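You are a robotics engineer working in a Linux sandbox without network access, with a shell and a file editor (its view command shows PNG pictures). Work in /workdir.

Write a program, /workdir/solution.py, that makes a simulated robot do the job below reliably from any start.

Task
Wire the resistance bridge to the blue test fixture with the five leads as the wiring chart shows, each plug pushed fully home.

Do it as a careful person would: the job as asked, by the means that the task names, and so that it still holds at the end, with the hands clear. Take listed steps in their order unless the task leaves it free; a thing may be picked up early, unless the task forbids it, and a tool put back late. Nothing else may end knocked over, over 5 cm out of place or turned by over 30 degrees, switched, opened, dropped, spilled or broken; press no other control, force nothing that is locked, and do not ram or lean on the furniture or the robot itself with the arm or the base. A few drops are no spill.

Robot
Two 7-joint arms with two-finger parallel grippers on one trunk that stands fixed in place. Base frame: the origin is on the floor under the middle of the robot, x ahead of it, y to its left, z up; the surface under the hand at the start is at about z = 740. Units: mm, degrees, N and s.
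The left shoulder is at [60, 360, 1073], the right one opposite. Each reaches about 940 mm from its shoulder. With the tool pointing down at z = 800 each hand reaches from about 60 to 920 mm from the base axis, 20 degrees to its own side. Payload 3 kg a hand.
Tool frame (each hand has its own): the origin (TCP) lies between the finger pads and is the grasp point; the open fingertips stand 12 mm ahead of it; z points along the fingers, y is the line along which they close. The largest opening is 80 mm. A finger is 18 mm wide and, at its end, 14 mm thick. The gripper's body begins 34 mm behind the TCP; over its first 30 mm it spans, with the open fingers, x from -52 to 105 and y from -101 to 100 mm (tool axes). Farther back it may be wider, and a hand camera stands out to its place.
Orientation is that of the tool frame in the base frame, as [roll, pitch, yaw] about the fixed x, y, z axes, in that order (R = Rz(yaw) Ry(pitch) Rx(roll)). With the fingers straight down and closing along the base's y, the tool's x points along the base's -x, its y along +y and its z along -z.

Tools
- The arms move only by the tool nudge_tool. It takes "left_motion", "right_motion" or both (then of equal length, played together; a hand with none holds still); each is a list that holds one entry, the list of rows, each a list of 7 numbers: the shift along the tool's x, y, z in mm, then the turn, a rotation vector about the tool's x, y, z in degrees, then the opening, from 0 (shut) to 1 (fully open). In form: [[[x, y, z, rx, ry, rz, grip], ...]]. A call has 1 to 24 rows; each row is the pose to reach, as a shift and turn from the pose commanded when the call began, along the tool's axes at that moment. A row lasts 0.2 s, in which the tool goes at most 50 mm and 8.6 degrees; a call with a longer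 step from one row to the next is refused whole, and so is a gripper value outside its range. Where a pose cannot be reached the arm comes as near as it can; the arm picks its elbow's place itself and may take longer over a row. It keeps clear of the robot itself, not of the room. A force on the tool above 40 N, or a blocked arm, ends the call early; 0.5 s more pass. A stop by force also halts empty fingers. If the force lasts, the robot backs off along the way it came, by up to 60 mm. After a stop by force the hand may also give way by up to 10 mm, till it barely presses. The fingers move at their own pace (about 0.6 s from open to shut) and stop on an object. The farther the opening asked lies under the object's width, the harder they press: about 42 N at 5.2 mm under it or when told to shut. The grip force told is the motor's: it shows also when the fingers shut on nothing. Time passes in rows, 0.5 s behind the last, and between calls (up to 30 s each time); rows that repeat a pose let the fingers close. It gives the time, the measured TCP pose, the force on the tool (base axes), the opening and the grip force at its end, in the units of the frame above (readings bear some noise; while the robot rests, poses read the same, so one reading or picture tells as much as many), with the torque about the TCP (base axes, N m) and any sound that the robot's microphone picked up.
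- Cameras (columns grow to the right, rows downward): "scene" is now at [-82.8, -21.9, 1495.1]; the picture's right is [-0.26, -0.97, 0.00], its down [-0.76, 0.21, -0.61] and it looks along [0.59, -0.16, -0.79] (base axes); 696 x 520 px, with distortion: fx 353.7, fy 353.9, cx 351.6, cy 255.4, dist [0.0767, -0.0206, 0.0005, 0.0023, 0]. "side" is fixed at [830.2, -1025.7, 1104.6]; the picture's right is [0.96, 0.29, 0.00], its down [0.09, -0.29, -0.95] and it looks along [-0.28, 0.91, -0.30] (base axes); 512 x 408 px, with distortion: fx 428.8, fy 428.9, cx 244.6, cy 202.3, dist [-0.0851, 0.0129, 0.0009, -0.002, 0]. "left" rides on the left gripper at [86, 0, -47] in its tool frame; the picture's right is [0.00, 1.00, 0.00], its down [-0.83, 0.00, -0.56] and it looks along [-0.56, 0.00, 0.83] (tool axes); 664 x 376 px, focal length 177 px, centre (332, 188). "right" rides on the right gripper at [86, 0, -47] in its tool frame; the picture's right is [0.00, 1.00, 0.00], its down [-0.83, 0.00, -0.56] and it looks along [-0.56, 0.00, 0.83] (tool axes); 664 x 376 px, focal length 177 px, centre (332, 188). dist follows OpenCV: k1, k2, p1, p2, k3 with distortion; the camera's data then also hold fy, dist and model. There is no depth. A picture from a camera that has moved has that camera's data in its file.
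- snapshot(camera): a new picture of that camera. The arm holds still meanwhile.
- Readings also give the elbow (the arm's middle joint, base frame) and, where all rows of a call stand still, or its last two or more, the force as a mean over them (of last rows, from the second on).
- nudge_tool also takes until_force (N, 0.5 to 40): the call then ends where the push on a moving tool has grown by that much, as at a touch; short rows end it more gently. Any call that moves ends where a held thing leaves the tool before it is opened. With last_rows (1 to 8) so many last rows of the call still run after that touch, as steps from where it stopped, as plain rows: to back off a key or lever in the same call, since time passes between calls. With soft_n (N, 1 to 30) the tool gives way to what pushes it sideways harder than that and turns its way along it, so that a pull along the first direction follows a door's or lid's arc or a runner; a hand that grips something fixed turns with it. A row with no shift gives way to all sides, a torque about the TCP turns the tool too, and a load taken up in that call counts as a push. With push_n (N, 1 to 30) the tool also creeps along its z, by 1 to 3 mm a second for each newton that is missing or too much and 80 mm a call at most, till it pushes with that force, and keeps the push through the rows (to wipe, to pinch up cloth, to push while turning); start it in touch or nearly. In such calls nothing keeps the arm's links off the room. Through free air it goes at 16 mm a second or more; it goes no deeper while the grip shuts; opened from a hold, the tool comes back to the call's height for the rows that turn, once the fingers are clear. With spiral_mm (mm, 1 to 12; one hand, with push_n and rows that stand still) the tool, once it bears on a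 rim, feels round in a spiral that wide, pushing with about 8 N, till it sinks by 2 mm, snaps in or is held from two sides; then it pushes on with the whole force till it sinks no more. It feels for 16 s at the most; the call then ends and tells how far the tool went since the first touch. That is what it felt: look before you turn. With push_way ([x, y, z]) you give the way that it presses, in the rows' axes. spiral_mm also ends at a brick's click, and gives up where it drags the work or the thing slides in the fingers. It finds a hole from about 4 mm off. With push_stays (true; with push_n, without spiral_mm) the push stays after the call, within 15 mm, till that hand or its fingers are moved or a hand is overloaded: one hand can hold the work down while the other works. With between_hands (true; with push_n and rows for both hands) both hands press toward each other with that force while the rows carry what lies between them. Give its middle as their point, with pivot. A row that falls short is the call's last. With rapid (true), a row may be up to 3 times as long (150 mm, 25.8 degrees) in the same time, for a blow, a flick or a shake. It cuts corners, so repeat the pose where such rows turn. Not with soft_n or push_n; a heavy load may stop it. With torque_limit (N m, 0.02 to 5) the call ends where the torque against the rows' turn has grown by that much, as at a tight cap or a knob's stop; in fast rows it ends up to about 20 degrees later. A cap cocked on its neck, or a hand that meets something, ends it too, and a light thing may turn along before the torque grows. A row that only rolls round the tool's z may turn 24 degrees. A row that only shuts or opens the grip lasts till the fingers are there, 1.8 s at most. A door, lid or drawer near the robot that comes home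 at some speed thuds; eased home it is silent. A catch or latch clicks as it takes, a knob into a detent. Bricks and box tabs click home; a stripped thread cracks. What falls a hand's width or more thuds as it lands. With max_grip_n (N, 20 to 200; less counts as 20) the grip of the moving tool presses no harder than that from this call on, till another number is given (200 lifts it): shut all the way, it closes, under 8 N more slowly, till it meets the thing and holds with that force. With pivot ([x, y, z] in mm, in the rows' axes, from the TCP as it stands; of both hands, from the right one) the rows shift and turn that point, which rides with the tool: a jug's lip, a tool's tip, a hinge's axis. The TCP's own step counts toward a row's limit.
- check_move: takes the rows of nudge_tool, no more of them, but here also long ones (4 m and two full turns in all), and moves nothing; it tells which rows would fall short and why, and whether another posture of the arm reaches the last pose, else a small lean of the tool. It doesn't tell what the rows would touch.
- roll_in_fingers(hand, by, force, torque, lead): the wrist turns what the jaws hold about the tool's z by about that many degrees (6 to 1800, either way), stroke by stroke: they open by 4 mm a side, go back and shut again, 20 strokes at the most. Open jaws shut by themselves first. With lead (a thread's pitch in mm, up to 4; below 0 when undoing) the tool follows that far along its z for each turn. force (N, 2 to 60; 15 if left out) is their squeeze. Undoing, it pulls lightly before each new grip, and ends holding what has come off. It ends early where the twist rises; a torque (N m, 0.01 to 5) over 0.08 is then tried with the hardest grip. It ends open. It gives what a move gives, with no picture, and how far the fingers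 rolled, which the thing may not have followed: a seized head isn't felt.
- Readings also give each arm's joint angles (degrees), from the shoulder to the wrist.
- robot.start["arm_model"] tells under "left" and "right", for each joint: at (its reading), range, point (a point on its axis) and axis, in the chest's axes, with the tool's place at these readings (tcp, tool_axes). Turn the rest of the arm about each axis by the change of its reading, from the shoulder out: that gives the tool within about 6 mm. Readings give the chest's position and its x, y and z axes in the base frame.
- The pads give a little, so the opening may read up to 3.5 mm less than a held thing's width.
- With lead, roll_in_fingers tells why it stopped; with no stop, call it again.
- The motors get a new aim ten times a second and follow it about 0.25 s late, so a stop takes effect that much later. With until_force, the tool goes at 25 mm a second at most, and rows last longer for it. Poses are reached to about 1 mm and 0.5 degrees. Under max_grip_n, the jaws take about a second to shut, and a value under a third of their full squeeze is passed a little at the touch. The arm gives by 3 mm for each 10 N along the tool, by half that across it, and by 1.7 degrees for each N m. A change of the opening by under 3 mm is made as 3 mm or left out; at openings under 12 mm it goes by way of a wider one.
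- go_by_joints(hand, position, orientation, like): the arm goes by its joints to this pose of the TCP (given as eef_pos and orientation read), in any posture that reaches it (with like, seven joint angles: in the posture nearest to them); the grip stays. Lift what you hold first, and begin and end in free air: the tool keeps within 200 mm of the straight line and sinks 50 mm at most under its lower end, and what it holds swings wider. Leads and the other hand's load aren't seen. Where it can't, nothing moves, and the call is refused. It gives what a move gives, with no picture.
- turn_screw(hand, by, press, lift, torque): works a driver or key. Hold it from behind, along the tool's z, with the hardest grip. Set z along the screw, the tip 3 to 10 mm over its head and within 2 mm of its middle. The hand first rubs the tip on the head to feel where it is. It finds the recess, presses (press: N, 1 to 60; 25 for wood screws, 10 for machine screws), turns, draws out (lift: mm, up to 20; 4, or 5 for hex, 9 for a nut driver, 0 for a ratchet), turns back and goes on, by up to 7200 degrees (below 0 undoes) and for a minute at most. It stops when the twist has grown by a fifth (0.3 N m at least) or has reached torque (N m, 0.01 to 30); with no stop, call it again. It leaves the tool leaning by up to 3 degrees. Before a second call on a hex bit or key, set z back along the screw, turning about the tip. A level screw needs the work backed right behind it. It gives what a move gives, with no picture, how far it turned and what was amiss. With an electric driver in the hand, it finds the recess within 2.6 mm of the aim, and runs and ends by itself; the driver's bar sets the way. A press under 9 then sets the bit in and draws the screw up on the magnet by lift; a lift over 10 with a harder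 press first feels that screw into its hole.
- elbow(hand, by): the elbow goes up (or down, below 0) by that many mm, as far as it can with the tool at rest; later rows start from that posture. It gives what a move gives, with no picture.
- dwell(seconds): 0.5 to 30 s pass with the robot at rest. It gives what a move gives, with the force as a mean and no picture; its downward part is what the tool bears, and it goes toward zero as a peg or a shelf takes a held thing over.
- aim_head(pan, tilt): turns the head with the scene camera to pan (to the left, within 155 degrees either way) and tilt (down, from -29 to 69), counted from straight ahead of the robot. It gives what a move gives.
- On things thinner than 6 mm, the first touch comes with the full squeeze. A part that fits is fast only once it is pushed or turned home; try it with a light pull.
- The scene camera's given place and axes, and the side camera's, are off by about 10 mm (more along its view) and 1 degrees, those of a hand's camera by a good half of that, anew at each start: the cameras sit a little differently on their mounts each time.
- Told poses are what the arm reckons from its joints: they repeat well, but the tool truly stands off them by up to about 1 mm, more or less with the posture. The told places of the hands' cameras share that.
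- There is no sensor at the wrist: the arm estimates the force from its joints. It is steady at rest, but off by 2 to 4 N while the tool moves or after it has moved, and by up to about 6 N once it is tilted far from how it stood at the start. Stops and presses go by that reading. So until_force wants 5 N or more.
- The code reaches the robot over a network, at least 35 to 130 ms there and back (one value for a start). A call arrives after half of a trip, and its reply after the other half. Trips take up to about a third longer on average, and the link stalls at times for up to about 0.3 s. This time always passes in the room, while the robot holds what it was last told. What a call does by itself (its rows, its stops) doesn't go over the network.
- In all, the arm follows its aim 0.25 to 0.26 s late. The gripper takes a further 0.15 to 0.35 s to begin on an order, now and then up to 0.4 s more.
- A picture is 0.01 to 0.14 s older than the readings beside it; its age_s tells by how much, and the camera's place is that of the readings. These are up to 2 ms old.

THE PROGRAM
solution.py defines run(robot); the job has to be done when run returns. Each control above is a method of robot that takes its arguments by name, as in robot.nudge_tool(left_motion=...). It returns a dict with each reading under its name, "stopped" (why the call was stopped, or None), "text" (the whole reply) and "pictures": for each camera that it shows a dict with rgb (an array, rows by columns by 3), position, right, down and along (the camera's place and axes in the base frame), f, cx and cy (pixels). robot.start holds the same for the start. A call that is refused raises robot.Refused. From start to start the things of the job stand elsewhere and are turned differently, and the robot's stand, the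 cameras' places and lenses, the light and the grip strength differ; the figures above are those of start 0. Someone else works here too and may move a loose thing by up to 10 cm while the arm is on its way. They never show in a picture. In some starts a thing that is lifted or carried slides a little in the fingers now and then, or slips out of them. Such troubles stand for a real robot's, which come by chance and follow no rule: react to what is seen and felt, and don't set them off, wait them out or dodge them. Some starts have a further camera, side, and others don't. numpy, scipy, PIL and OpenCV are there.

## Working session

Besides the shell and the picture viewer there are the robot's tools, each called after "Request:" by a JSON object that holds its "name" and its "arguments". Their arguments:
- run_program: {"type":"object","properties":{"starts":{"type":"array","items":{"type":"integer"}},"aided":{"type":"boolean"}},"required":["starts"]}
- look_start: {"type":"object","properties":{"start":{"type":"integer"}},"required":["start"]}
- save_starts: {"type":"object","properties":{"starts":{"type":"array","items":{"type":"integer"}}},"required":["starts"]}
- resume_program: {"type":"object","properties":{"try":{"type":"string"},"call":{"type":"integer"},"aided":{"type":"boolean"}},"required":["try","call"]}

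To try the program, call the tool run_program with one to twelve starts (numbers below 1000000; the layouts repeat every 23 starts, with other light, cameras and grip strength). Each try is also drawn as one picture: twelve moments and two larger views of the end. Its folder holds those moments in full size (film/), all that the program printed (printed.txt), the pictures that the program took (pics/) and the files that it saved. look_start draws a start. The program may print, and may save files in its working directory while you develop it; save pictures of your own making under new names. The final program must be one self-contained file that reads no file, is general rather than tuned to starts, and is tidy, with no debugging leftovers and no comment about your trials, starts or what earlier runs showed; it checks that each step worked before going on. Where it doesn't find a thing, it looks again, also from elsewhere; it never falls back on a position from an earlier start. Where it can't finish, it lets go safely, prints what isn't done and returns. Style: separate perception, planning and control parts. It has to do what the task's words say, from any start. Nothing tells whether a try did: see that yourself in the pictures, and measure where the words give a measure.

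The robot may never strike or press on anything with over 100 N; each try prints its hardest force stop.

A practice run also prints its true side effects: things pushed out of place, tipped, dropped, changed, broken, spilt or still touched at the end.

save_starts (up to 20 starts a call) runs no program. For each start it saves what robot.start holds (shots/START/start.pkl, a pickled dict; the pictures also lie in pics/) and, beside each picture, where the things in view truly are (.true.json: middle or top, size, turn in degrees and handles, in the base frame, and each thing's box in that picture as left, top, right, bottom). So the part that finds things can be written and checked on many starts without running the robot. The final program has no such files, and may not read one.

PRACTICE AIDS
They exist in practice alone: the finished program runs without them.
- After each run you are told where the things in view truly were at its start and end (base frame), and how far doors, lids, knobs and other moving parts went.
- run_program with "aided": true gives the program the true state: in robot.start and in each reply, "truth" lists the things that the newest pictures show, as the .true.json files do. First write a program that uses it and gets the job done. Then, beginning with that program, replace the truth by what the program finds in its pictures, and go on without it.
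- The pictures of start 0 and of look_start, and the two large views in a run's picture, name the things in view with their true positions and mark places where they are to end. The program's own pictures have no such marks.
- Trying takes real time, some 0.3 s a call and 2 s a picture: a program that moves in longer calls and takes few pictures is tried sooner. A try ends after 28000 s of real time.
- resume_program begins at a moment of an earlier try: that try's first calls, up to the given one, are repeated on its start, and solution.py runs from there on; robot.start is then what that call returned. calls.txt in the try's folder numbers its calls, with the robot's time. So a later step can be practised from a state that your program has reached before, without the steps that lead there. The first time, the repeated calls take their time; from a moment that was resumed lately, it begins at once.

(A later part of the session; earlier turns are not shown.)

```bash
cd /workdir && cat src/q_job.py
```

```text
# =============================================================================
# Control: the job
# =============================================================================

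PARKED = Pose(np.array([180.0, 650.0, 1100.0]), 0.0, 0.0)
MAX_ROUNDS, MAX_SETBACKS, MAX_RESCUES, MAX_DRAWS, PATIENCE = 80, 14, 4, 4, 3
PROUD = 3.4
HAND_ROOM = 115.0       # beside a seated plug


@dataclass(eq=False)
class End:
    """One end of a lead, the socket that it is for, and how it has gone so far."""
    colour: str
    box: int
    index: int
    plug: Plug = None
    setbacks: float = 0.0
    mishaps: int = 0
    rescues: int = 0
    tried: list = field(default_factory=list)
    at_socket: bool = False
    hemmed: bool = False

    def __str__(self):
        return f"the {self.colour} lead to socket {self.index + 1} of the {BOX_NAMES[self.box]}"


class Job:
    """Works through the ends of the leads, looking again before each action."""

    def __init__(self, robot):
        self.robot, self.arm = robot, Arm(robot, "right")
        self.scout = Scout(self.arm)
        self.bench = self.handler = self.top = None
        self.ends = []
        self.freed = {}     # each end whose lead was hooked under a box, with the plug by which the box was lifted

    def prepare(self):
        Arm(self.robot, "left").go(PARKED)
        self.arm.take_posture()
        self.arm.opening = RELEASE_OPENING
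        self.scout.survey()
        self.bench, self.handler = self.scout.bench, Handler(self.arm, self.scout)
        self.ends = [End(*end) for end in working_order(self.scout.chart())]

    def is_done(self, end):
        return (end.box, end.index) in self.bench.plugged

    def mark_done(self, end):
        self.bench.plugged[end.box, end.index] = end.colour
        end.at_socket = False
        for other in self.ends:
            other.mishaps = min(other.mishaps, PATIENCE - 1)

    def open_ends(self):
        return [end for end in self.ends if not self.is_done(end)]

    def partner(self, end):
        return next(other for other in self.ends if other.colour == end.colour and other is not end)

    def find_ends(self):
        """Looks over the table and gives each open end its loose plug, the left one to the bridge."""
        self.top, frame = self.scout.overview(), self.bench.frame
        for end in self.ends:
            end.plug = None
        for colour in COLOURS:
            ends = sorted((end for end in self.open_ends() if end.colour == colour and not end.at_socket),
                          key=lambda end: end.box)
            plugs = find_plugs(self.top, colour, 5, self.seated_cable(ends[0])) if ends else []
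            plugs = [plug for plug in plugs if plug.score > PLAIN_PLUG[colour] - 0.1]
            plugs = sorted(likeliest_ends(self.top, plugs, len(ends)), key=lambda plug: frame.local(plug.middle)[0])
            if len(plugs) == 1 and len(ends) == 2 and frame.local(plugs[0].middle)[0] > 130:
                ends = ends[1:]
            for end, plug in zip(ends, plugs):
                end.plug = plug

    def seated_cable(self, end):
        """The way from where an end's cable is last seen to its other plug, or None if that isn't seated."""
        other = self.partner(end)
        if not self.is_done(other):
            return None
        panel = self.bench.panels[other.box]
        place = panel.point((other.index - 2) * SOCKET_PITCH, -25, PLUG_RADIUS)
        return cable_end(self.top, Plug(end.colour, place, panel.heading))

    def cable_of(self, end, plug):
        """The way along an end's cable, from its plug, or else from where it is last seen."""
        if plug:
            return trace_cable(self.top, plug)
        other = self.partner(end)
        return cable_end(self.top, other.plug) if other.plug else self.seated_cable(end)

    def look_for(self, end):
        """A close look at an end's plug, where it seemed to be or else where its cable ends; either may be None."""
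        near, places, cable = None, [end.plug.middle] if end.plug else [], self.cable_of(end, None)
        if (cable is not None and self.bench.frame.local(cable[0])[1] > BRINK
                and all(np.linalg.norm(cable[0] - place) > 60 for place in places)):
            places.append(cable[0])
        for place in places:
            near, plug = self.scout.close_up(end.colour, place, self.seated_cable(end))
            if plug:
                return near, plug
        return near, None

    def plan(self, end, may_insert, pull):
        """Finds the next action for an end."""
        near, plug = self.look_for(end)
        cable, limit = self.cable_of(end, plug), 9.0 + 2 * end.setbacks
        log('   plug', plug and (self.bench.frame.local(plug.middle)[:2], int(plug.heading), '%.2f' % plug.score), 'unseen' * (not end.plug))
        if cable is None:
            return None
        top = self.scout.strip(self.top.views + near.views) if near else self.top
        planner = Planner(self.bench, top, end)
        action = planner.draw(plug, cable, limit, pull) if pull else planner.best(plug, cable, limit, may_insert)
        if action and action.kind == INSERT:
            action = planner.best(self.scout.measure(near, plug), cable, limit, may_insert)
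        return action

    def recover(self, end):
        """Pushes home a plug that has been left in its socket, if it is there."""
        end.at_socket = self.scout.seated(end.box)[end.index] == end.colour
        if end.at_socket:
            log('   reseat')
            self.handler.reseat(end)
            self.mark_done(end)

    def advance(self, end, may_insert=True, pull=0.0):
        """One action for an end whose plug lies loose."""
        action, end.hemmed = self.plan(end, may_insert and not end.hemmed, pull), False
        if action is None:
            raise Mishap("there is no way to take it just now")
        log('  ', action.kind, '%.1f beh %d hd %d lean %d op %d' % (action.cost, action.behind, action.pose.heading, action.pose.lean, action.opening), self.bench.frame.local(action.pose.position)[:2], action.end and (self.bench.frame.local(action.end.position)[:2], int(action.end.heading)))
        end.tried.append(action)
        if action.kind == INSERT:
            self.handler.insert(action, end)
            self.mark_done(end)
        else:
            (self.handler.shift if action.kind == SHIFT else self.handler.rake)(action)
            end.setbacks += 0.5

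    def unhook(self, handle, hooked):
        """Steps a box back over the cable of a hooked end, with a seated plug for a handle."""
        self.scout.face_box(handle.box)
        self.handler.step_box_back(handle)
        self.freed[hooked] = handle
        self.scout.face_box(handle.box)

    def teeters(self, end):
        """Whether an end's plug lies so near the table's edge that a cable might drag it over."""
        margin = 27.0 if self.is_done(self.partner(end)) else 13.0
        return (self.bench.frame.local(end.plug.middle)[1] < TABLE_EDGE + margin
                and end.plug.score > PLAIN_PLUG[end.colour] + 0.05)

    def hooks(self):
        """For each end whose cable is hooked under a box, the ends whose plugs could serve to lift that box."""
        hooks, stepped = {}, [handle.box for handle in self.freed.values()]
        for end in self.open_ends():
            box = end.plug and hooked_behind(self.bench, end.plug)
            if box is not None and box not in stepped:
                hooks[end] = [handle for handle in self.ends if handle.box == box and handle.setbacks < MAX_SETBACKS
                              and OUTER_SIDE[box] * (handle.index - 2) >= 0]
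        return hooks

    def freeing_step(self, hooks):
        """Lifts a box over a hooked lead; then draws the lead out under the handle, lest it wind round that."""
        for end, handles in hooks.items():
            for handle in filter(self.is_done, handles):
                log('unhook', end)
                return handle, partial(self.unhook, hooked=end)
        for end, handle in self.freed.items():
            other = self.partner(end)
            if end.plug and other.plug and other.setbacks < MAX_DRAWS:
                beyond = outside(self.bench, handle.box, handle.index, end.plug.middle)
                if beyond > -HAND_ROOM / 2:
                    log('draw', beyond)
                    return other, partial(self.advance, pull=beyond + HAND_ROOM)
        return None

    def next_step(self, hopeful):
        """The end to work on next, and what to call for it.

        A hooked lead is freed and plugged in before others can bury it.  An end that gives trouble
        lets another go first.  A plug that may fall or be boxed in is first moved.
        """
        for end in hopeful:
            if end.at_socket:
                return end, self.recover
        self.find_ends()
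        hooks = self.hooks()
        step = self.freeing_step(hooks)
        if step:
            return step
        hooked, urgent = [end.colour for end in hooks], sum(hooks.values(), list(self.freed))
        end = min(hopeful, key=lambda end: (end.colour in hooked, end.mishaps // PATIENCE, end not in urgent))
        for other in hopeful:
            if (other is not end and other.plug and other.colour not in hooked and other.rescues < MAX_RESCUES
                    and (self.teeters(other) or would_box_in(self.bench, end.box, end.index, other.plug.middle))):
                log('rescue before', end)
                return other, self.rescue
        return end, self.advance

    def rescue(self, end):
        end.rescues += 1
        self.advance(end, may_insert=False)

    def attempt(self, end, step):
        log(end, 't=%.0f' % self.arm.reply['time_s'])
        try:
            step(end)
        except (Mishap, self.robot.Refused) as mishap:
            print(f"Setback with {end}: {mishap}")
            log('   MISHAP', mishap)
            self.handler.let_go()
            end.hemmed = isinstance(mishap, Hemmed)
            end.setbacks, end.mishaps = end.setbacks + 1, end.mishaps + 1
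            if not end.hemmed:
                self.scout.find_boxes()

    def inspect(self):
        """Looks at both panels, and reopens the ends whose plugs have come out or stand proud."""
        for box in (FIXTURE, BRIDGE):
            colours, protrusions = self.scout.seated(box), self.scout.protrusions(box)
            log('inspect', box, colours)
            for end in (end for end in self.ends if end.box == box):
                if colours[end.index] is None:
                    del self.bench.plugged[box, end.index]
                elif protrusions[end.index] > PROUD:
                    del self.bench.plugged[box, end.index]
                    end.at_socket, end.setbacks = True, max(end.setbacks, MAX_SETBACKS - 2)

    def work(self):
        self.prepare()
        for _ in range(MAX_ROUNDS):
            if not self.open_ends():
                self.inspect()
            hopeful = [end for end in self.open_ends() if end.setbacks < MAX_SETBACKS]
            if not hopeful:
                break
            self.attempt(*self.next_step(hopeful))

    def leave(self):
        """Lets go, and takes the hand up out of the way."""
        if self.handler:
            self.handler.let_go()
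            self.arm.go(Pose(self.bench.frame.point(130, -220, 300), unwound(self.bench.frame.heading), 0.0))


def run(robot):
    job = Job(robot)
    try:
        job.work()
    except Exception as reason:     # whatever ends the work, the hand has to let go
        print(f"Not done: {reason}")
    job.leave()
    for end in job.open_ends():
        print(f"Not done: {end}")
```

```bash
cd /workdir && cat src/h_plan.py
```

```text
# =============================================================================
# Planning: room and reach
# =============================================================================

SHOULDER = np.array([60.0, -360.0, 1073.0])
ARM_SPAN, WRIST_OFFSET, HAND_LENGTH = 708.0, 88.0, 210.0
UPPER_ARM, FOREARM, FOREARM_KINK = 326.6, 392.8, 12.1
ELBOW_SWING = 60.0      # inwards from straight up, which keeps the wrist from flipping over
ROLL_RANGE, LEAST_BEND, LEAST_ELBOW_HEADING = (-209.0, 119.0), 15.0, 18.0
TRAVEL_HEIGHT, CLEAR_HEIGHT = 122.0, 180.0
RELEASE_OPENING = 24.0
FINGER_THICKNESS = 14.0
HOME_DEPTH = 16.5

# The parts of the hand, each an outline in the tool's (x, z) with a half width along y.
HAND_PARTS = (
    ([(-32, -100), (-32, -64), (-26, -34), (26, -34), (32, -64), (32, -100)], 101),
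    ([(-25, -44), (-52, -44), (-52, -82)], 16),
    ([(25, -88), (69, -58), (86, -47), (106, -64), (87, -80)], 22),
    ([(-52, -190), (-52, -90), (52, -90), (52, -190)], 52),
)
HAND_POINTS = np.array([(x, y, z) for outline, half in HAND_PARTS for a, b in zip(outline, outline[1:])
                        for x, z in np.linspace(a, b, int(np.hypot(*np.subtract(a, b)) / 10) + 2)
                        for y in np.linspace(-half, half, half // 6 + 2)])


def finger_points(opening):
    return np.array([(x, side * (opening / 2 + share * (FINGER_THICKNESS + 0.45 * (12 - z))), z)
                     for x in (-9, 9) for z in (12, 0, -12, -24) for side in (-1, 1) for share in (0, 0.5, 1)])


def touch_height(lean):
    """The TCP's height over the table when the fingertips touch it."""
    return 12.0 * np.cos(np.radians(lean)) + 9.0 * abs(np.sin(np.radians(lean)))


def spare_reach(pose):
    """How much further the arm could stretch in this pose."""
    z = pose.axes[:, 2]
    span = pose.position - HAND_LENGTH * z - SHOULDER
    return ARM_SPAN - np.hypot(np.linalg.norm(np.cross(span, z)) - WRIST_OFFSET, span @ z)


def posture(pose):
    """The elbow's place, the wrist's bend and the hand's roll in this pose, with the elbow swung inwards."""
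    x, y, z = pose.axes.T
    flange, swing = pose.position - HAND_LENGTH * z, np.radians(ELBOW_SWING)
    forearm = direction(heading_of(flange - SHOULDER) - 30.0)
    for _ in range(5):
        offset = unit(forearm - (forearm @ z) * z)
        wrist = flange - WRIST_OFFSET * offset
        span, along = min(np.linalg.norm(wrist - SHOULDER), ARM_SPAN), unit(wrist - SHOULDER)
        out = np.cos(swing) * unit(UP - along[2] * along) + np.sin(swing) * direction(heading_of(along) + 90.0)
        angle = np.arccos((span ** 2 + FOREARM ** 2 - UPPER_ARM ** 2) / (2 * span * FOREARM))
        elbow = wrist - FOREARM * (np.cos(angle) * along - np.sin(angle) * out)
        angle += np.radians(FOREARM_KINK)
        forearm = np.cos(angle) * along - np.sin(angle) * out
    level = heading_of(forearm) - pose.heading
    roll = level + wrap(np.degrees(np.arctan2(offset @ y, -offset @ x)) - level)
    return elbow, np.degrees(np.arccos(forearm @ z)), roll


def joints_allow(pose):
    elbow, bend, roll = posture(pose)
    return (heading_of(elbow - SHOULDER) > LEAST_ELBOW_HEADING and bend > LEAST_BEND
            and ROLL_RANGE[0] + 12 < roll < ROLL_RANGE[1] - 12)


def has_room(bench, pose, opening, margin=2.5):
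    """Whether the hand can come down to this pose without meeting a box, a seated plug or the table."""
    if min(spare_reach(pose), spare_reach(pose.shifted(40 * UP)) + 5) < margin - 2.5:
        return False
    body = pose.position + HAND_POINTS @ pose.axes.T
    if body[:, 2].min() < bench.table + 7.5:
        return False
    points = np.concatenate([body, pose.position + finger_points(opening) @ pose.axes.T])
    points = points[points[:, 2] < bench.table + 110 + margin]
    return (all(box.distance(points).min() > margin for box in bench.boxes())
            and all(plug.distance(points).min() > margin - 2 for plug in bench.seated_plugs(bottom=0))
            and joints_allow(pose))


def clears(boxes, pose):
    """Whether the hand's body keeps off these boxes."""
    return all(box.distance(pose.position + HAND_POINTS @ pose.axes.T).min() > 0 for box in boxes)


def within_reach(pose):
    """The pose, drawn towards the shoulder as far as the arm needs."""
    while spare_reach(pose) < 0:
        pose = pose.shifted(5.0 * unit((SHOULDER - pose.position) * [1, 1, 0]))
    return pose


# =============================================================================
# Planning: what to do with a lead
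# =============================================================================

INSERT, SHIFT, RAKE = "insert", "shift", "rake"
INSERT_LEAN, STEEPER_LEANS, RESEAT_LEANS = 26.0, (17.0, 9.0), (34.0, 40.0, 45.0)
RAKE_LEANS = ((0, 26), (180, -38), (180, -46))      # each with the turn of the hand that goes with it
BRINK = TABLE_EDGE + 25.0       # a cable that is lost from sight further out than this hangs over the edge
LANDING_AREA = ((-165.0, -225.0), (440.0, -100.0))


@dataclass
class Hold:
    """How a plug sits in the hand: its tip in the tool's axes, and the lean at which it is level."""
    tip: np.ndarray
    lean: float

    @classmethod
    def usual(cls, lean):
        return cls(np.array([PIN_TIP + 10.0, 0.0, PLUG_RADIUS - touch_height(lean)]) @ hand_axes(0.0, lean), lean)

    def at_socket(self, panel, index, depth):
        """The pose in which the plug's tip is this deep in a socket."""
        tip = panel.socket(index) + depth * panel.inward
        return Pose(tip - hand_axes(panel.heading, self.lean) @ self.tip, unwound(panel.heading), self.lean)


def passes_bridge(bench, box, index, lean):
    """Whether the hand can push a plug home at this lean.  Its ends are slimmer than HAND_PARTS has them."""
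    depth = HOME_DEPTH if box == BRIDGE else HOME_DEPTH - 12.0
    return clears(bench.boxes(), Hold.usual(lean).at_socket(bench.panels[box], index, depth))


def insert_leans(bench, box, index):
    steeper = STEEPER_LEANS if box == FIXTURE else ()
    return [INSERT_LEAN] + [lean for lean in steeper if passes_bridge(bench, box, index, lean)]


def reseat_lean(bench, box, index):
    return next((lean for lean in RESEAT_LEANS if passes_bridge(bench, box, index, lean)), RESEAT_LEANS[-1])


@dataclass
class Action:
    """Fingers come down at a pose.  They then insert the plug, or shift or rake the lead to the end pose."""
    kind: str
    pose: Pose
    opening: float
    cost: float
    behind: float = 0.0
    end: Pose = None
    plug: Plug = None
    detour: tuple = ()


class Planner:
    """Finds the best next action for one end of a lead.

    A plug that can't be taken as its socket needs is first brought into the open: the lead is
    lifted there by any part that the fingers can get at, or raked there with the fingertips.
    """

    def __init__(self, bench, top, end):
        self.bench, self.top, self.colour, self.tried = bench, top, end.colour, end.tried
        self.leans = insert_leans(bench, end.box, end.index)
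        self.clutter = lead_clutter(top, end.colour)

    def on_table(self, place, heading, lean):
        return Pose(np.array([*place[:2], self.bench.table + touch_height(lean)]), unwound(heading), lean)

    def crowding(self, places, headings, along, half_width):
        """The area of other leads in rectangles at these places, in units of a finger on a cable."""
        ahead, aside = (grid.ravel() for grid in np.meshgrid(np.arange(along[0], along[1] + 0.1, 2.0),
                                                             np.arange(-half_width, half_width + 0.1, 2.0)))
        angles = np.radians(np.atleast_1d(headings))[:, None]
        offsets = np.stack([ahead * np.cos(angles) - aside * np.sin(angles),
                            ahead * np.sin(angles) + aside * np.cos(angles), 0 * angles * ahead], axis=-1)
        return self.top.value(self.clutter, np.reshape(places, (-1, 1, 3)) + offsets).sum(axis=1) * 4.0 / 90.0

    def grasp(self, kind, place, heading, skew, lean, thickness, play, cost, behind):
        """A grasp whose fingers turn the lead by the skew as they shut."""
        opening = (thickness + 17 * abs(np.sin(np.radians(skew)))) / np.cos(np.radians(skew)) + 2 * play
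        pose = self.on_table(place, heading + skew, lean)
        cost += abs(skew) / 30 + (skew / 30) ** 2 + self.awkwardness(kind, pose)
        crowding = self.crowding(pose.position, pose.heading, (-10, 12), opening / 2 + FINGER_THICKNESS + 1)[0]
        cost += (3.0 if kind == INSERT else 2.0) * crowding
        return Action(kind, pose, max(opening, 16.0), cost, behind)

    def awkwardness(self, kind, pose):
        """The cost of a wrist near its stop, and of trying again what hasn't helped."""
        cost = max(0.0, abs(pose.heading - WRIST_MIDDLE) - 140) / 30
        for old in self.tried:
            turn = abs(wrap(2 * (pose.heading - old.pose.heading))) / 2
            if np.linalg.norm((pose.position - old.pose.position)[:2]) < 12 and turn < 35:
                cost += 1.5 if old.kind == kind and turn < 8 else 0.7
        return cost

    def cheapest(self, actions, limit):
        for action in sorted(actions, key=lambda action: action.cost):
            if action.cost < limit and has_room(self.bench, action.pose, action.opening):
                yield action

    def insertion(self, plug, limit):
        """The best grasp from which the plug can go straight into its socket."""
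        action = next(self.cheapest([
            self.grasp(INSERT, plug.along(-behind), plug.heading, skew, lean - plug.dip, 2 * PLUG_RADIUS, play,
                       abs(behind - 10) / 10 + (26 - lean) / 60 + (6 - play) / 8, behind)
            for behind in (10, 7, 13) for skew in range(-30, 31, 10) for lean in self.leans
            for play in (6, 3.5)], limit), None)
        return action and replace(action, plug=plug)

    def stations(self, plug, cable):
        """Places along the lead, short of its other end: place, heading, distance behind the plug, thickness."""
        if plug:
            yield plug.along(20), plug.heading, -20, 4.0
            for behind in (-5, 2, 10):
                yield plug.along(-behind), plug.heading, behind, 2 * PLUG_RADIUS
        shown = shows_at(self.top, self.colour, cable)
        for k in range(1, len(cable) - 17, 2):
            if shown[k - 1:k + 2].all() and self.bench.frame.local(cable[k])[1] > TABLE_EDGE:
                yield cable[k], heading_of(cable[k - 1] - cable[k + 1]), 10 * k - PLUG_END, 4.0

    def shift(self, plug, cable, limit, pull=0.0):
        """The best way to lift the lead's end and lay it down in the open, pulling the lead along by so much."""
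        actions = [self.grasp(SHIFT, place, heading + flip, skew, lean, thickness, 4.5,
                              2.0 + abs(lean) / 60 + max(behind - 10, 0) / 40 + (thickness < 5), behind)
                   for place, heading, behind, thickness in self.stations(plug, cable)
                   for flip in (0, 180) for skew in range(-45, 46, 15)
                   for lean in ((-46, -35, -24, -12, 0, 12, 26) if behind < 30 else (-25, 0, 20))]
        for action in itertools.islice(self.cheapest(actions, limit), 6):
            action.end, cost = self.landing(action, cable, pull)
            if action.end and action.cost + cost < limit:
                action.cost += cost
                return action
        return None

    def landing(self, action, cable, pull):
        """Where to set down a held lead so that its plug can then be taken, and at what cost.

        A long end that lies close to the boxes can't be lifted clear.  It is drawn out, trailing.
        The more tries have failed, the more a clear place is worth.
        """
        grip, frame = action.pose, self.bench.frame
        trails = action.behind > 90 and frame.local(cable[0])[1] > LANDING_AREA[1][1]
        stub = action.behind if trails else min(action.behind, 140.0)
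        anchor = cable[-1 if pull else min(int(action.behind / 10) + 20, len(cable) - 1)]
        flip = 180.0 * (direction(grip.heading) @ (grip.position - anchor) < 0)
        grid = np.array(list(itertools.product(*(np.arange(a, b + 1, 8.0) for a, b in zip(*LANDING_AREA)),
                                               (-20.0, 0.0, 20.0))))
        plugs = frame.point(grid[:, :1], grid[:, 1:2], PLUG_RADIUS)
        headings = heading_of((cable[0] - plugs if trails else plugs - anchor).T) + grid[:, 2]
        grips = plugs - stub * direction(headings)
        stretch = np.linalg.norm(grips - anchor, axis=1) - np.linalg.norm(grip.position - anchor) - pull
        costs = ((np.maximum(stretch, 0 if trails else -np.inf) / 50) ** 2 + abs(grid[:, 2]) / 50
                 + np.linalg.norm(grips - grip.position, axis=1) / 150
                 + np.maximum(BRINK - frame.local(grips)[:, 1], 0) / 5 + np.maximum(BRINK + 35 - grid[:, 1], 0) / 60)
        near = np.argsort(costs)[:700]
        crowding = (0.5 * self.crowding(plugs[near], headings[near], (-24, 28), 12)
                    + 0.8 * self.crowding(plugs[near], headings[near], (-24, 6), 30))
        costs[near] += np.clip(len(self.tried) / 2, 1, 3) * crowding
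        for k in near[np.argsort(costs[near])][:250]:
            end = self.on_table(grips[k], headings[k] + flip, grip.lean)
            later = self.on_table(plugs[k] - 10 * direction(headings[k]), headings[k], INSERT_LEAN)
            if (abs(end.heading - grip.heading) < 100 and has_room(self.bench, end, RELEASE_OPENING)
                    and has_room(self.bench, later, RELEASE_OPENING, margin=12.0)):
                return end, costs[k]
        return None, np.inf

    def draw(self, plug, cable, limit, length):
        """Draws the whole lead along by this length, and lays its end down part of the way back."""
        action = self.shift(plug, cable, limit, pull=length / 2)
        if action is None:
            return self.rake(plug, cable, limit)
        span = 10.0 * (len(cable) - 1) - PLUG_END - action.behind + length
        far = cable[-1] + span * direction(heading_of(action.end.position - cable[-1])) + TRAVEL_HEIGHT * UP
        action.detour = (within_reach(replace(action.end, position=far)),)
        return action

    def hoist(self, cable, limit):
        """Brings up a hanging end: pinched at the edge, it is swung high over the seated plug, and down beyond."""
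        frame = self.bench.frame
        right, inward, _ = frame.local(cable[-1])
        actions = [self.grasp(SHIFT, place, heading + 180, skew, 0.0, 4.0, 6.0, behind / 15, behind)
                   for place, heading, behind, _ in self.stations(None, cable) for skew in range(-45, 46, 15)]
        for action in self.cheapest(actions, limit):
            tether = max(10.0 * len(cable) - action.behind, 150.0)
            height = SOCKET_HEIGHT + np.sqrt(tether ** 2 - 50.0 ** 2)
            action.detour = (replace(action.pose, position=frame.point(right, inward - 50, height)),)
            rights = right + np.array([-1, 1]) * np.sqrt(tether ** 2 - 100.0 ** 2)
            places = frame.point(np.clip(rights, *np.array(LANDING_AREA)[:, 0])[:, None], inward - 70, 0.0)
            for place in sorted(places, key=lambda place: -np.linalg.norm(place - action.pose.position)):
                action.end = self.on_table(place, action.pose.heading, 0.0)
                if has_room(self.bench, action.end, RELEASE_OPENING):
                    return action
        return None

    def rake(self, plug, cable, limit):
        """The best stroke that draws the lead away from the boxes."""
        frame, actions = self.bench.frame, []
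        for place, heading, behind, thickness in self.stations(plug, cable):
            for slant, (flip, lean), goal in itertools.product(range(-30, 31, 15), RAKE_LEANS, (-85, -110, -135)):
                way = direction(frame.heading + 180 + slant)
                across = abs(way @ direction(heading + 90))
                length = (frame.local(place)[1] - goal) / np.cos(np.radians(slant))
                if across < 0.7 or length < 35 or behind < -10:
                    continue
                gap = 3 + thickness * (0.5 + abs(lean) / 90) + 20 * np.sqrt(1 - across ** 2) / across
                pose = self.on_table(place - gap * way, frame.heading + slant + flip, lean)
                cost = (3.3 + abs(behind - 10) / 50 + 0.7 * (thickness < 5) + abs(slant) / 40 + (goal + 135) / 50
                        + abs(lean) / 40 + self.awkwardness(RAKE, pose)
                        + 2.0 * self.crowding(pose.position, heading_of(way), (-8, 4), 22)[0]
                        + 0.4 * self.crowding(pose.position, heading_of(way), (0, gap + length + 6), 30)[0])
                actions.append(Action(RAKE, pose, 14.0, cost, behind, pose.shifted((gap + length) * way)))
        return next((action for action in self.cheapest(actions, limit) if all(
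            has_room(self.bench, action.pose.towards(action.end, share), action.opening)
            for share in (0.25, 0.5, 0.75, 1.0))), None)

    def best(self, plug, cable, limit, may_insert=True):
        """The cheapest action of any kind.  The plug is None if only its cable shows."""
        if plug is None and self.bench.frame.local(cable[0])[1] < BRINK:
            return self.hoist(cable, limit) if self.colour in self.bench.plugged.values() else None
        action = self.insertion(plug, limit) if plug and may_insert else None
        for search in (self.shift, self.rake):
            action = search(plug, cable, action.cost if action else limit) or action
        return action


def hooked_behind(bench, plug):
    """The box under which a plug's cable passes behind the outer foot, or None."""
    for box, side in OUTER_SIDE.items():
        middle, back = bench.panels[box].local([plug.middle, plug.along(-1.0)])
        distance, closing = side * middle[0] - FOOT[0], side * (middle - back)[0]
        if 20 < distance < 120 and closing > 0.5 and middle[1] + (back - middle)[1] * distance / closing > FOOT[1]:
            return box
    return None


def outside(bench, box, index, place):
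    """How far a place lies beyond a socket, towards the outer side of its box."""
    return OUTER_SIDE[box] * (bench.panels[box].local(place)[0] - (index - 2) * SOCKET_PITCH)


def would_box_in(bench, box, index, place):
    """Whether a plug in this socket would keep the hand from a loose plug at that place."""
    return abs(outside(bench, box, index, place)) < 100 and bench.panels[box].local(place)[1] > -85


def working_order(wiring):
    """(colour, box, socket) from the inner sockets outwards, so no cable hangs before a free socket."""
    ends = [(colour, box, sockets[box]) for colour, sockets in wiring.items() for box in (BRIDGE, FIXTURE)]
    return sorted(ends, key=lambda end: (OUTER_SIDE[end[1]] * (end[2] - 2), end[1]))
```

```bash
cd /workdir && cat src/p_hand.py src/m_arm.py
```

```text
# =============================================================================
# Control: handling a lead
# =============================================================================

PLUG_WIDTHS = (9.5, 13.8)
TOUCH_FORCE, PULL_FORCE, DRAG_FORCE, FIRM_PUSH, HARD_PUSH = 7.0, 10.0, 14.0, 17.0, 26.0
ROCKING = (0.0, 2.5, -2.5, 5.0, -5.0, 0.0)
ENTERED, RAKE_GAP = 4.0, 1.5
BOX_LIFT, BOX_STEP = 14.0, 42.0


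class Mishap(Exception):
    """A step didn't work, and may be tried again."""


class Hemmed(Mishap):
    """Another lead keeps the fingers from getting a good hold of the plug."""


class Handler:
    """Carries out the planner's actions.  Each begins and ends at the travelling height."""

    def __init__(self, arm, scout):
        self.arm, self.scout, self.bench = arm, scout, scout.bench
        self.taken = self.rest_force = None
        self.aim = 0.0      # how far to the right of where they are seen the sockets are felt

    def raised(self, pose, height=TRAVEL_HEIGHT):
        return within_reach(pose.at_height(self.bench.table + height))

    def inland(self, pose):
        """The pose, moved in from the front edge of the table."""
        frame = self.bench.frame
        return pose.shifted(max(0.0, -185.0 - frame.local(pose.position)[1]) * frame.inward)

    def rise(self):
        pose = self.arm.pose
        waypoints = [pose.shifted(40 * UP)] if pose.position[2] < self.bench.table + TRAVEL_HEIGHT - 50 else []
        self.arm.go(*waypoints, self.raised(pose, TRAVEL_HEIGHT + 6), step=20.0)

    def come_down(self, pose, beyond=3.0):
        """Brings the fingertips down to a pose, or on to what they meet before."""
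        hover = pose.shifted(16 * UP)
        if not (self.arm.go(self.raised(pose), pose.at_height(self.bench.table + 80), step=30.0)
                and self.arm.go(hover, step=5.0, until_force=DRAG_FORCE)):
            raise Mishap("the way down is blocked")
        self.arm.settle(hover)
        if not self.arm.is_at(hover):
            raise Mishap("the place is out of reach")
        self.arm.go(pose.shifted(-beyond * UP), step=2.0, until_force=TOUCH_FORCE)
        log('    down', self.arm.position - pose.position, self.arm.force, self.arm.reply['stopped'] is not None, self.arm.reading('joint angles'))

    def release(self):
        self.arm.grip(max(self.arm.opening, RELEASE_OPENING))
        self.taken = None
        self.rise()
        self.shed()

    def shed(self):
        """Leaves no cable on the fingers, where it would drag the boxes along."""
        arm = self.arm
        for angle in (55.0, 60.0, 64.0):
            before = self.scout.view()
            arm.grip(arm.FULL_OPENING)
            if not hangs_on_fingers(before, self.scout.view()):
                arm.go(self.raised(arm.pose, CLEAR_HEIGHT))
                break
            if arm.go(self.raised(replace(arm.pose, lean=0.0), CLEAR_HEIGHT), step=5.0, until_force=PULL_FORCE):
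                arm.sway(angle)
                arm.sway(-angle)
            arm.grip(RELEASE_OPENING)
        arm.opening = RELEASE_OPENING

    def take(self, action):
        """Shuts the fingers on a lead."""
        self.arm.opening = action.opening
        self.come_down(action.pose)
        if self.arm.position[2] > action.pose.position[2] + (2.5 if action.kind == INSERT else 8.0):
            raise Hemmed("a finger stands on another lead")
        self.arm.grip(0.0)
        self.taken = self.arm.pose
        log('    took', self.arm.width, self.arm.position - action.pose.position)

    def lift(self):
        """Lifts what has been taken, first drawing it out from under seated plugs; False if it is held fast."""
        under = any(plug.distance(self.taken.position) < 25 for plug in self.bench.seated_plugs(bottom=0))
        free = self.taken.shifted(-35.0 * under * self.bench.frame.inward)
        return (self.arm.go(self.taken.shifted(8 * UP), free.shifted(8 * UP), step=4.0, until_force=DRAG_FORCE)
                and self.arm.go(free.shifted(40 * UP), self.raised(self.inland(free)),
                                step=5.0, until_force=PULL_FORCE))

    def lay(self, pose):
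        """Sets down what the fingers hold."""
        if self.arm.go(self.raised(pose), pose.at_height(self.bench.table + 80), step=20.0):
            self.arm.go(pose.shifted(12 * UP), step=5.0, until_force=DRAG_FORCE)
            self.arm.go(pose, step=3.0, until_force=TOUCH_FORCE)
        self.release()

    def let_go(self):
        """Puts back whatever the fingers still hold, and rises."""
        if self.taken and self.arm.width > 0.5 and self.arm.position[2] > self.taken.position[2] + 10:
            self.rise()
            self.lay(self.inland(self.taken))
        else:
            self.release()

    def shift(self, action):
        self.take(action)
        if self.arm.width < 0.5:
            raise Mishap("the fingers shut on nothing")
        if not (self.lift()
                and self.arm.go(*action.detour, self.raised(action.end), step=12.0, until_force=PULL_FORCE)):
            log('    shift stopped', self.arm.reply['stopped'], self.arm.force)
            raise Mishap("the lead is caught, or has slipped")
        self.lay(action.end)

    def rake(self, action):
        self.arm.opening = action.opening
        self.come_down(action.pose)
        if self.arm.position[2] > action.pose.position[2] + 8.0:
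            raise Hemmed("the hand stands on another lead")
        end = action.end.at_height(self.arm.position[2] + RAKE_GAP)
        self.arm.settle(action.pose.at_height(end.position[2]), tolerance=0.5)
        self.arm.go(end, step=5.0, until_force=DRAG_FORCE)
        stroke = np.linalg.norm(self.arm.position - action.pose.position)
        log('    raked', self.arm.position - end.position, self.arm.force, self.arm.reply['stopped'])
        self.arm.nudge(3 * unit(action.pose.position - action.end.position) + 3 * UP)
        self.rise()
        if stroke < 35.0:
            raise Mishap("the lead is caught")

    def check_hold(self):
        if not PLUG_WIDTHS[0] < self.arm.width < PLUG_WIDTHS[1]:
            log('    width', self.arm.width, self.arm.reply['stopped'], self.bench.frame.local(self.arm.position))
            raise Mishap("no single plug is between the fingers")

    def at_socket(self, end, hold, depth):
        panel = self.bench.panels[end.box]
        return hold.at_socket(panel, end.index, depth).shifted(self.aim * panel.right)

    def tip_place(self, end, hold):
        """The held plug's tip against the mouth of the socket: to the right, in, and up."""
        panel = self.bench.panels[end.box]
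        mouth = panel.socket(end.index) + self.aim * panel.right
        return panel.local(self.arm.position + self.arm.axes @ hold.tip) - panel.local(mouth)

    def insert(self, action, end):
        """Takes a loose plug to its socket and pushes it home."""
        arm, plug = self.arm, action.plug
        self.take(action)
        self.check_hold()
        taken, shut = self.taken, replace(plug, middle=plug.along(-action.behind), heading=self.taken.heading)
        hold = Hold((shut.along(action.behind + PIN_TIP) - taken.position) @ taken.axes * [1, 0, 1],
                    taken.lean + plug.dip)
        front = self.raised(self.at_socket(end, hold, -45))
        moved = self.lift() and arm.go(replace(front, position=arm.position), front, step=20.0, until_force=DRAG_FORCE)
        self.check_hold()
        if not moved:
            raise Mishap("the lead is caught")
        view = self.scout.view()
        back = arm.position + arm.axes @ hold.tip - (PIN_TIP - BODY_BACK) * direction(front.heading)
        if held_colour(view, self.bench, arm.pose, back) != end.colour:
            raise Mishap("another plug is between the fingers")
        moved = self.scout.follow(view, end.box, SURE_MATCH)
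        if moved is None or moved > FAR_MOVE:
            self.scout.face_box(end.box)
        arm.go(self.raised(self.at_socket(end, hold, -30)), step=20.0)
        end.at_socket = True
        if not arm.go(self.at_socket(end, hold, -25).shifted(20 * UP), self.at_socket(end, hold, -9),
                      step=5.0, until_force=DRAG_FORCE):
            raise Mishap("the way to the socket is blocked")
        self.check_hold()
        if not any(self.enter(end, hold, offset) for offset in (0.0, 4.0, -4.0)):
            self.withdraw(end)
            raise Mishap("the pin didn't find the socket")
        self.push_home(end, hold)

    def take_seated(self, end, depth, lean):
        """Takes hold of a plug that is this deep in its socket."""
        hold = Hold.usual(lean)
        self.arm.opening = RELEASE_OPENING
        self.come_down(self.at_socket(end, hold, depth), beyond=0.0)
        self.arm.settle(self.at_socket(end, hold, depth), tolerance=0.4)
        self.rest_force, self.arm.snapped = self.arm.force, False
        self.arm.grip(0.0)
        self.check_hold()
        return hold

    def reseat(self, end):
        """Pushes home a plug that has been left in its socket."""
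        hold = self.take_seated(end, HOME_DEPTH - 5, reseat_lean(self.bench, end.box, end.index))
        place = self.bench.panels[end.box].point((end.index - 2) * SOCKET_PITCH, -130, touch_height(INSERT_LEAN))
        self.taken = Pose(place, self.arm.pose.heading, INSERT_LEAN)
        self.push_home(end, hold)

    def step_box_back(self, end):
        """Lifts a box's front by a seated plug and sets it down further back, so that its feet step over a cable."""
        arm, panel = self.arm, self.bench.panels[end.box]
        self.take_seated(end, HOME_DEPTH + 1.5, INSERT_LEAN)
        start = arm.position
        for shift in (BOX_LIFT * UP, BOX_STEP * panel.inward):
            if not arm.go(arm.pose.shifted(shift), step=2.0, until_force=HARD_PUSH):
                break
        arm.go(arm.pose.shifted(-BOX_LIFT * UP - 2.0 * panel.inward), step=2.0)
        log('    step', panel.local(arm.position) - panel.local(start), (arm.force - self.rest_force) @ hand_axes(panel.heading, 0) * [-1, -1, -1], arm.width, arm.reply['stopped'])
        self.bench.panels[end.box] = Panel(panel.middle + (arm.position - start) * [1, 1, 0], panel.heading)
        self.release()

    def withdraw(self, end):
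        """Draws the plug back from the panel, or leaves it in its socket if that holds it."""
        back = self.arm.pose.shifted(-35 * self.bench.panels[end.box].inward)
        if not self.arm.go(back, step=2.0, until_force=TOUCH_FORCE + 2):
            log('    left in', self.arm.position - back.position)
            self.release()

    def enter(self, end, hold, offset):
        """Feels the pin into the socket, aiming this much above it; whether it went in."""
        arm, inward = self.arm, self.bench.panels[end.box].inward
        before = self.at_socket(end, hold, -9).shifted(offset * UP)
        arm.settle(before, tolerance=0.4)
        if not arm.is_at(before):
            raise Mishap("the socket is out of reach")
        self.rest_force, arm.snapped = arm.force, False
        arm.go(before.shifted(23 * inward), step=1.5, until_force=TOUCH_FORCE)
        log('    enter', offset, self.tip_place(end, hold), 'aim %.1f' % self.aim, arm.snapped)
        if self.tip_place(end, hold)[1] < ENTERED + 2 and arm.width > PLUG_WIDTHS[0]:
            arm.nudge(np.zeros(3), rows=4, push_n=11.0, spiral_mm=5.0, push_way=[*map(float, inward @ arm.axes)])
            log('    spiral', self.tip_place(end, hold), str(arm.reply['stopped'])[31:50], arm.snapped)
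        self.check_hold()
        if self.tip_place(end, hold)[1] < ENTERED and not arm.snapped:
            arm.nudge(-10 * inward)
            return False
        return True

    def push_home(self, end, hold):
        """Pushes an entered plug till it snaps in, and lets go of it.

        A plug that slants in the fingers finds its socket too high or too low, and would wedge.
        So the hand first turns about the pin by as much, and then rocks if need be.
        """
        arm, panel, tilt = self.arm, self.bench.panels[end.box], 0.0
        aside, _, rise = self.tip_place(end, hold)
        slant = np.degrees(np.clip(rise, -7, 7) / np.linalg.norm(hold.tip)) if abs(rise) > 0.8 else 0.0
        pivot = panel.socket(end.index) + 4 * panel.inward
        for angle in slant + np.array(ROCKING):
            if not arm.snapped and angle != tilt and self.may_tilt(end, hold, angle - tilt, pivot):
                arm.tilt(angle - tilt, pivot)
                log('      rock %.1f' % angle, self.tip_place(end, hold), '%.1f' % arm.pose.lean, 'SNAP' * arm.snapped)
                tilt = angle
            self.press(end, hold, FIRM_PUSH, HOME_DEPTH + 4)
        self.press(end, hold, HARD_PUSH, HOME_DEPTH + 5)
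        arm.nudge(-0.2 * max((self.rest_force - arm.force) @ panel.inward - 4, 0) * panel.inward)
        if not arm.snapped:
            self.withdraw(end)
            raise Mishap("the plug didn't go home")
        self.aim += 0.5 * np.clip(aside, -2, 2)
        self.release()

    def may_tilt(self, end, hold, angle, pivot):
        """Whether the hand, tilted by so much, would keep off the box till the plug is home."""
        pose, rest = self.arm.pose, max(HOME_DEPTH - self.tip_place(end, hold)[1], 0.0)
        tilted = replace(pose, lean=pose.lean + angle)
        tilted.position = pivot + tilted.axes @ pose.axes.T @ (pose.position - pivot) + rest * direction(pose.heading)
        return angle > 0 or clears([self.bench.boxes()[end.box]], tilted)

    def press(self, end, hold, force, depth):
        """Pushes in short steps till the plug snaps in, or this force or depth is reached."""
        arm, inward = self.arm, self.bench.panels[end.box].inward
        while not arm.snapped and self.tip_place(end, hold)[1] < depth:
            if (self.rest_force - arm.force) @ inward >= force or not arm.nudge(1.2 * inward):
                break
            log('      push', self.tip_place(end, hold)[[1, 0, 2]], (arm.force - self.rest_force) @ hand_axes(heading_of(inward), 0) * [1, 1, -1], '%.1f' % arm.width, '%.1f %.1f' % (arm.pose.heading - heading_of(inward), arm.pose.lean - hold.lean), 'SNAP' * arm.snapped)

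# =============================================================================
# Control: one arm
# =============================================================================

class Arm:
    """Moves one arm through poses, and keeps its latest readings."""

    MAX_POSES, MAX_ROWS, MAX_STEP, MAX_TURN = 18, 24, 48.0, 8.2
    FULL_OPENING = 80.0
    POSTURE = [-55.0, -60.0, 75.0, 135.0, 60.0, 75.0, -25.0]

    def __init__(self, robot, side):
        self.robot, self.side = robot, side
        self.reply = robot.start
        self.opening = self.FULL_OPENING
        self.snapped = False

    def reading(self, name):
        return np.array(self.reply[f"{self.side}_{name}"], float)

    @property
    def position(self):
        return self.reading("eef_pos")

    @property
    def width(self):
        return float(self.reading("width"))

    @property
    def force(self):
        return self.reading("ft_force")

    @property
    def axes(self):
        return Rotation.from_euler("xyz", self.reading("orientation"), degrees=True).as_matrix()

    @property
    def pose(self):
        axes = self.axes
        heading = unwound(heading_of(axes[:, 1]) - 90.0)
        return Pose(self.position, heading, np.degrees(np.arctan2(-axes[2, 0], -axes[2, 2])))

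    def rows_to(self, poses):
        """The rows that lead through these poses, with more between them where a step would be too long."""
        position, axes, moves = self.position, self.axes, [np.zeros(6)]
        for pose in poses:
            move = np.concatenate([(pose.position - position) @ axes,
                                   Rotation.from_matrix(axes.T @ pose.axes).as_rotvec(degrees=True)])
            turn = np.degrees(Rotation.from_matrix(turned(moves[-1][3:]).T @ turned(move[3:])).magnitude())
            count = int(max(np.linalg.norm(move[:3] - moves[-1][:3]) / self.MAX_STEP, turn / self.MAX_TURN)) + 1
            moves += list(np.linspace(moves[-1], move, count + 1)[1:])
        return [[*map(float, move), self.opening / self.FULL_OPENING] for move in moves[1:]]

    def play(self, rows, **options):
        self.reply = self.robot.nudge_tool(**{f"{self.side}_motion": [rows]}, **options)
        self.snapped |= "snap" in str(self.reply.get("heard"))
        return self.reply["stopped"] is None

    def nudge(self, shift, rows=2, **options):
        """Shifts the commanded pose, which under load is not the measured one."""
        row = [*map(float, shift @ self.axes), 0.0, 0.0, 0.0, self.opening / self.FULL_OPENING]
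        return self.play([row] * rows, **options)

    def tilt(self, angle, about):
        """Adds to the commanded lean, turning about a place."""
        count = int(abs(angle) / 1.2) + 1
        rows = [[0.0, 0.0, 0.0, 0.0, -angle * min((k + 1) / count, 1.0), 0.0, self.opening / self.FULL_OPENING]
                for k in range(count + 1)]
        return self.play(rows, pivot=[*map(float, (about - self.position) @ self.axes)])

    def sway(self, angle):
        """Tips the hand sideways, and back again."""
        shares = [*np.linspace(0, 1, 9)[1:], 1.0, 1.0, *np.linspace(1, 0, 9)[1:]]
        return self.play([[0.0, 0.0, 0.0, float(share * angle), 0.0, 0.0, self.opening / self.FULL_OPENING]
                          for share in shares])

    def go(self, *targets, step=35.0, turn=7.0, **options):
        """Moves through the poses, by at most step mm and turn degrees a row; False if stopped or short."""
        path, last = [], self.pose
        for target in targets:
            angle = np.hypot(target.heading - last.heading, target.lean - last.lean)
            count = int(max(np.linalg.norm(target.position - last.position) / step, angle / turn)) + 1
            poses = [last.towards(target, (k + 1) / count) for k in range(count)]
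            path += [within_reach(pose) if angle > 30 else pose for pose in poses[:-1]] + [target]
            last = target
        for part in np.array_split(np.arange(len(path)), -(-len(path) // self.MAX_POSES)):
            if not self.play(self.rows_to([path[k] for k in part])[:self.MAX_ROWS], **options):
                return False
            if not self.is_at(path[part[-1]], distance=15.0, angle=8.0):
                return False
        return True

    def settle(self, target, tolerance=0.6):
        """Corrects the pose until it is within the tolerance."""
        for _ in range(3):
            if np.linalg.norm(self.position - target.position) < tolerance:
                break
            self.go(target)

    def is_at(self, pose, distance=2.5, angle=2.5):
        askew = np.degrees(Rotation.from_matrix(self.axes.T @ pose.axes).magnitude())
        return np.linalg.norm(self.position - pose.position) < distance and askew < angle

    def take_posture(self):
        """Goes to a high pose by the joints, with the elbow swung inwards."""
        self.reply = self.robot.go_by_joints(hand=self.side, position=[470.0, -280.0, 1070.0],
                                             orientation=[180.0, 0.0, 180.0], like=self.POSTURE)

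    def keep_posture(self, lost=False):
        """Brings the elbow back to its swing; the tool stays where it is unless the posture is lost."""
        elbow = posture(self.pose)[0]
        if abs(elbow[2] - self.reading("elbow")[2]) > 20:
            self.reply = self.robot.elbow(hand=self.side, by=float(elbow[2] - self.reading("elbow")[2]))
        joints = self.reading("joint angles")
        if lost or np.linalg.norm(elbow - self.reading("elbow")) > 150 or joints[0] < -150 or joints[5] < 0:
            log('      POSTURE LOST', lost, self.reading('joint angles'), self.reading('elbow') - elbow)
            self.go(within_reach(self.pose.at_height(max(self.position[2], 1000.0))))
            self.take_posture()

    def grip(self, opening):
        self.opening = opening
        self.nudge(np.zeros(3))

    def picture(self):
        return self.robot.snapshot(camera=self.side)["pictures"][self.side]
```

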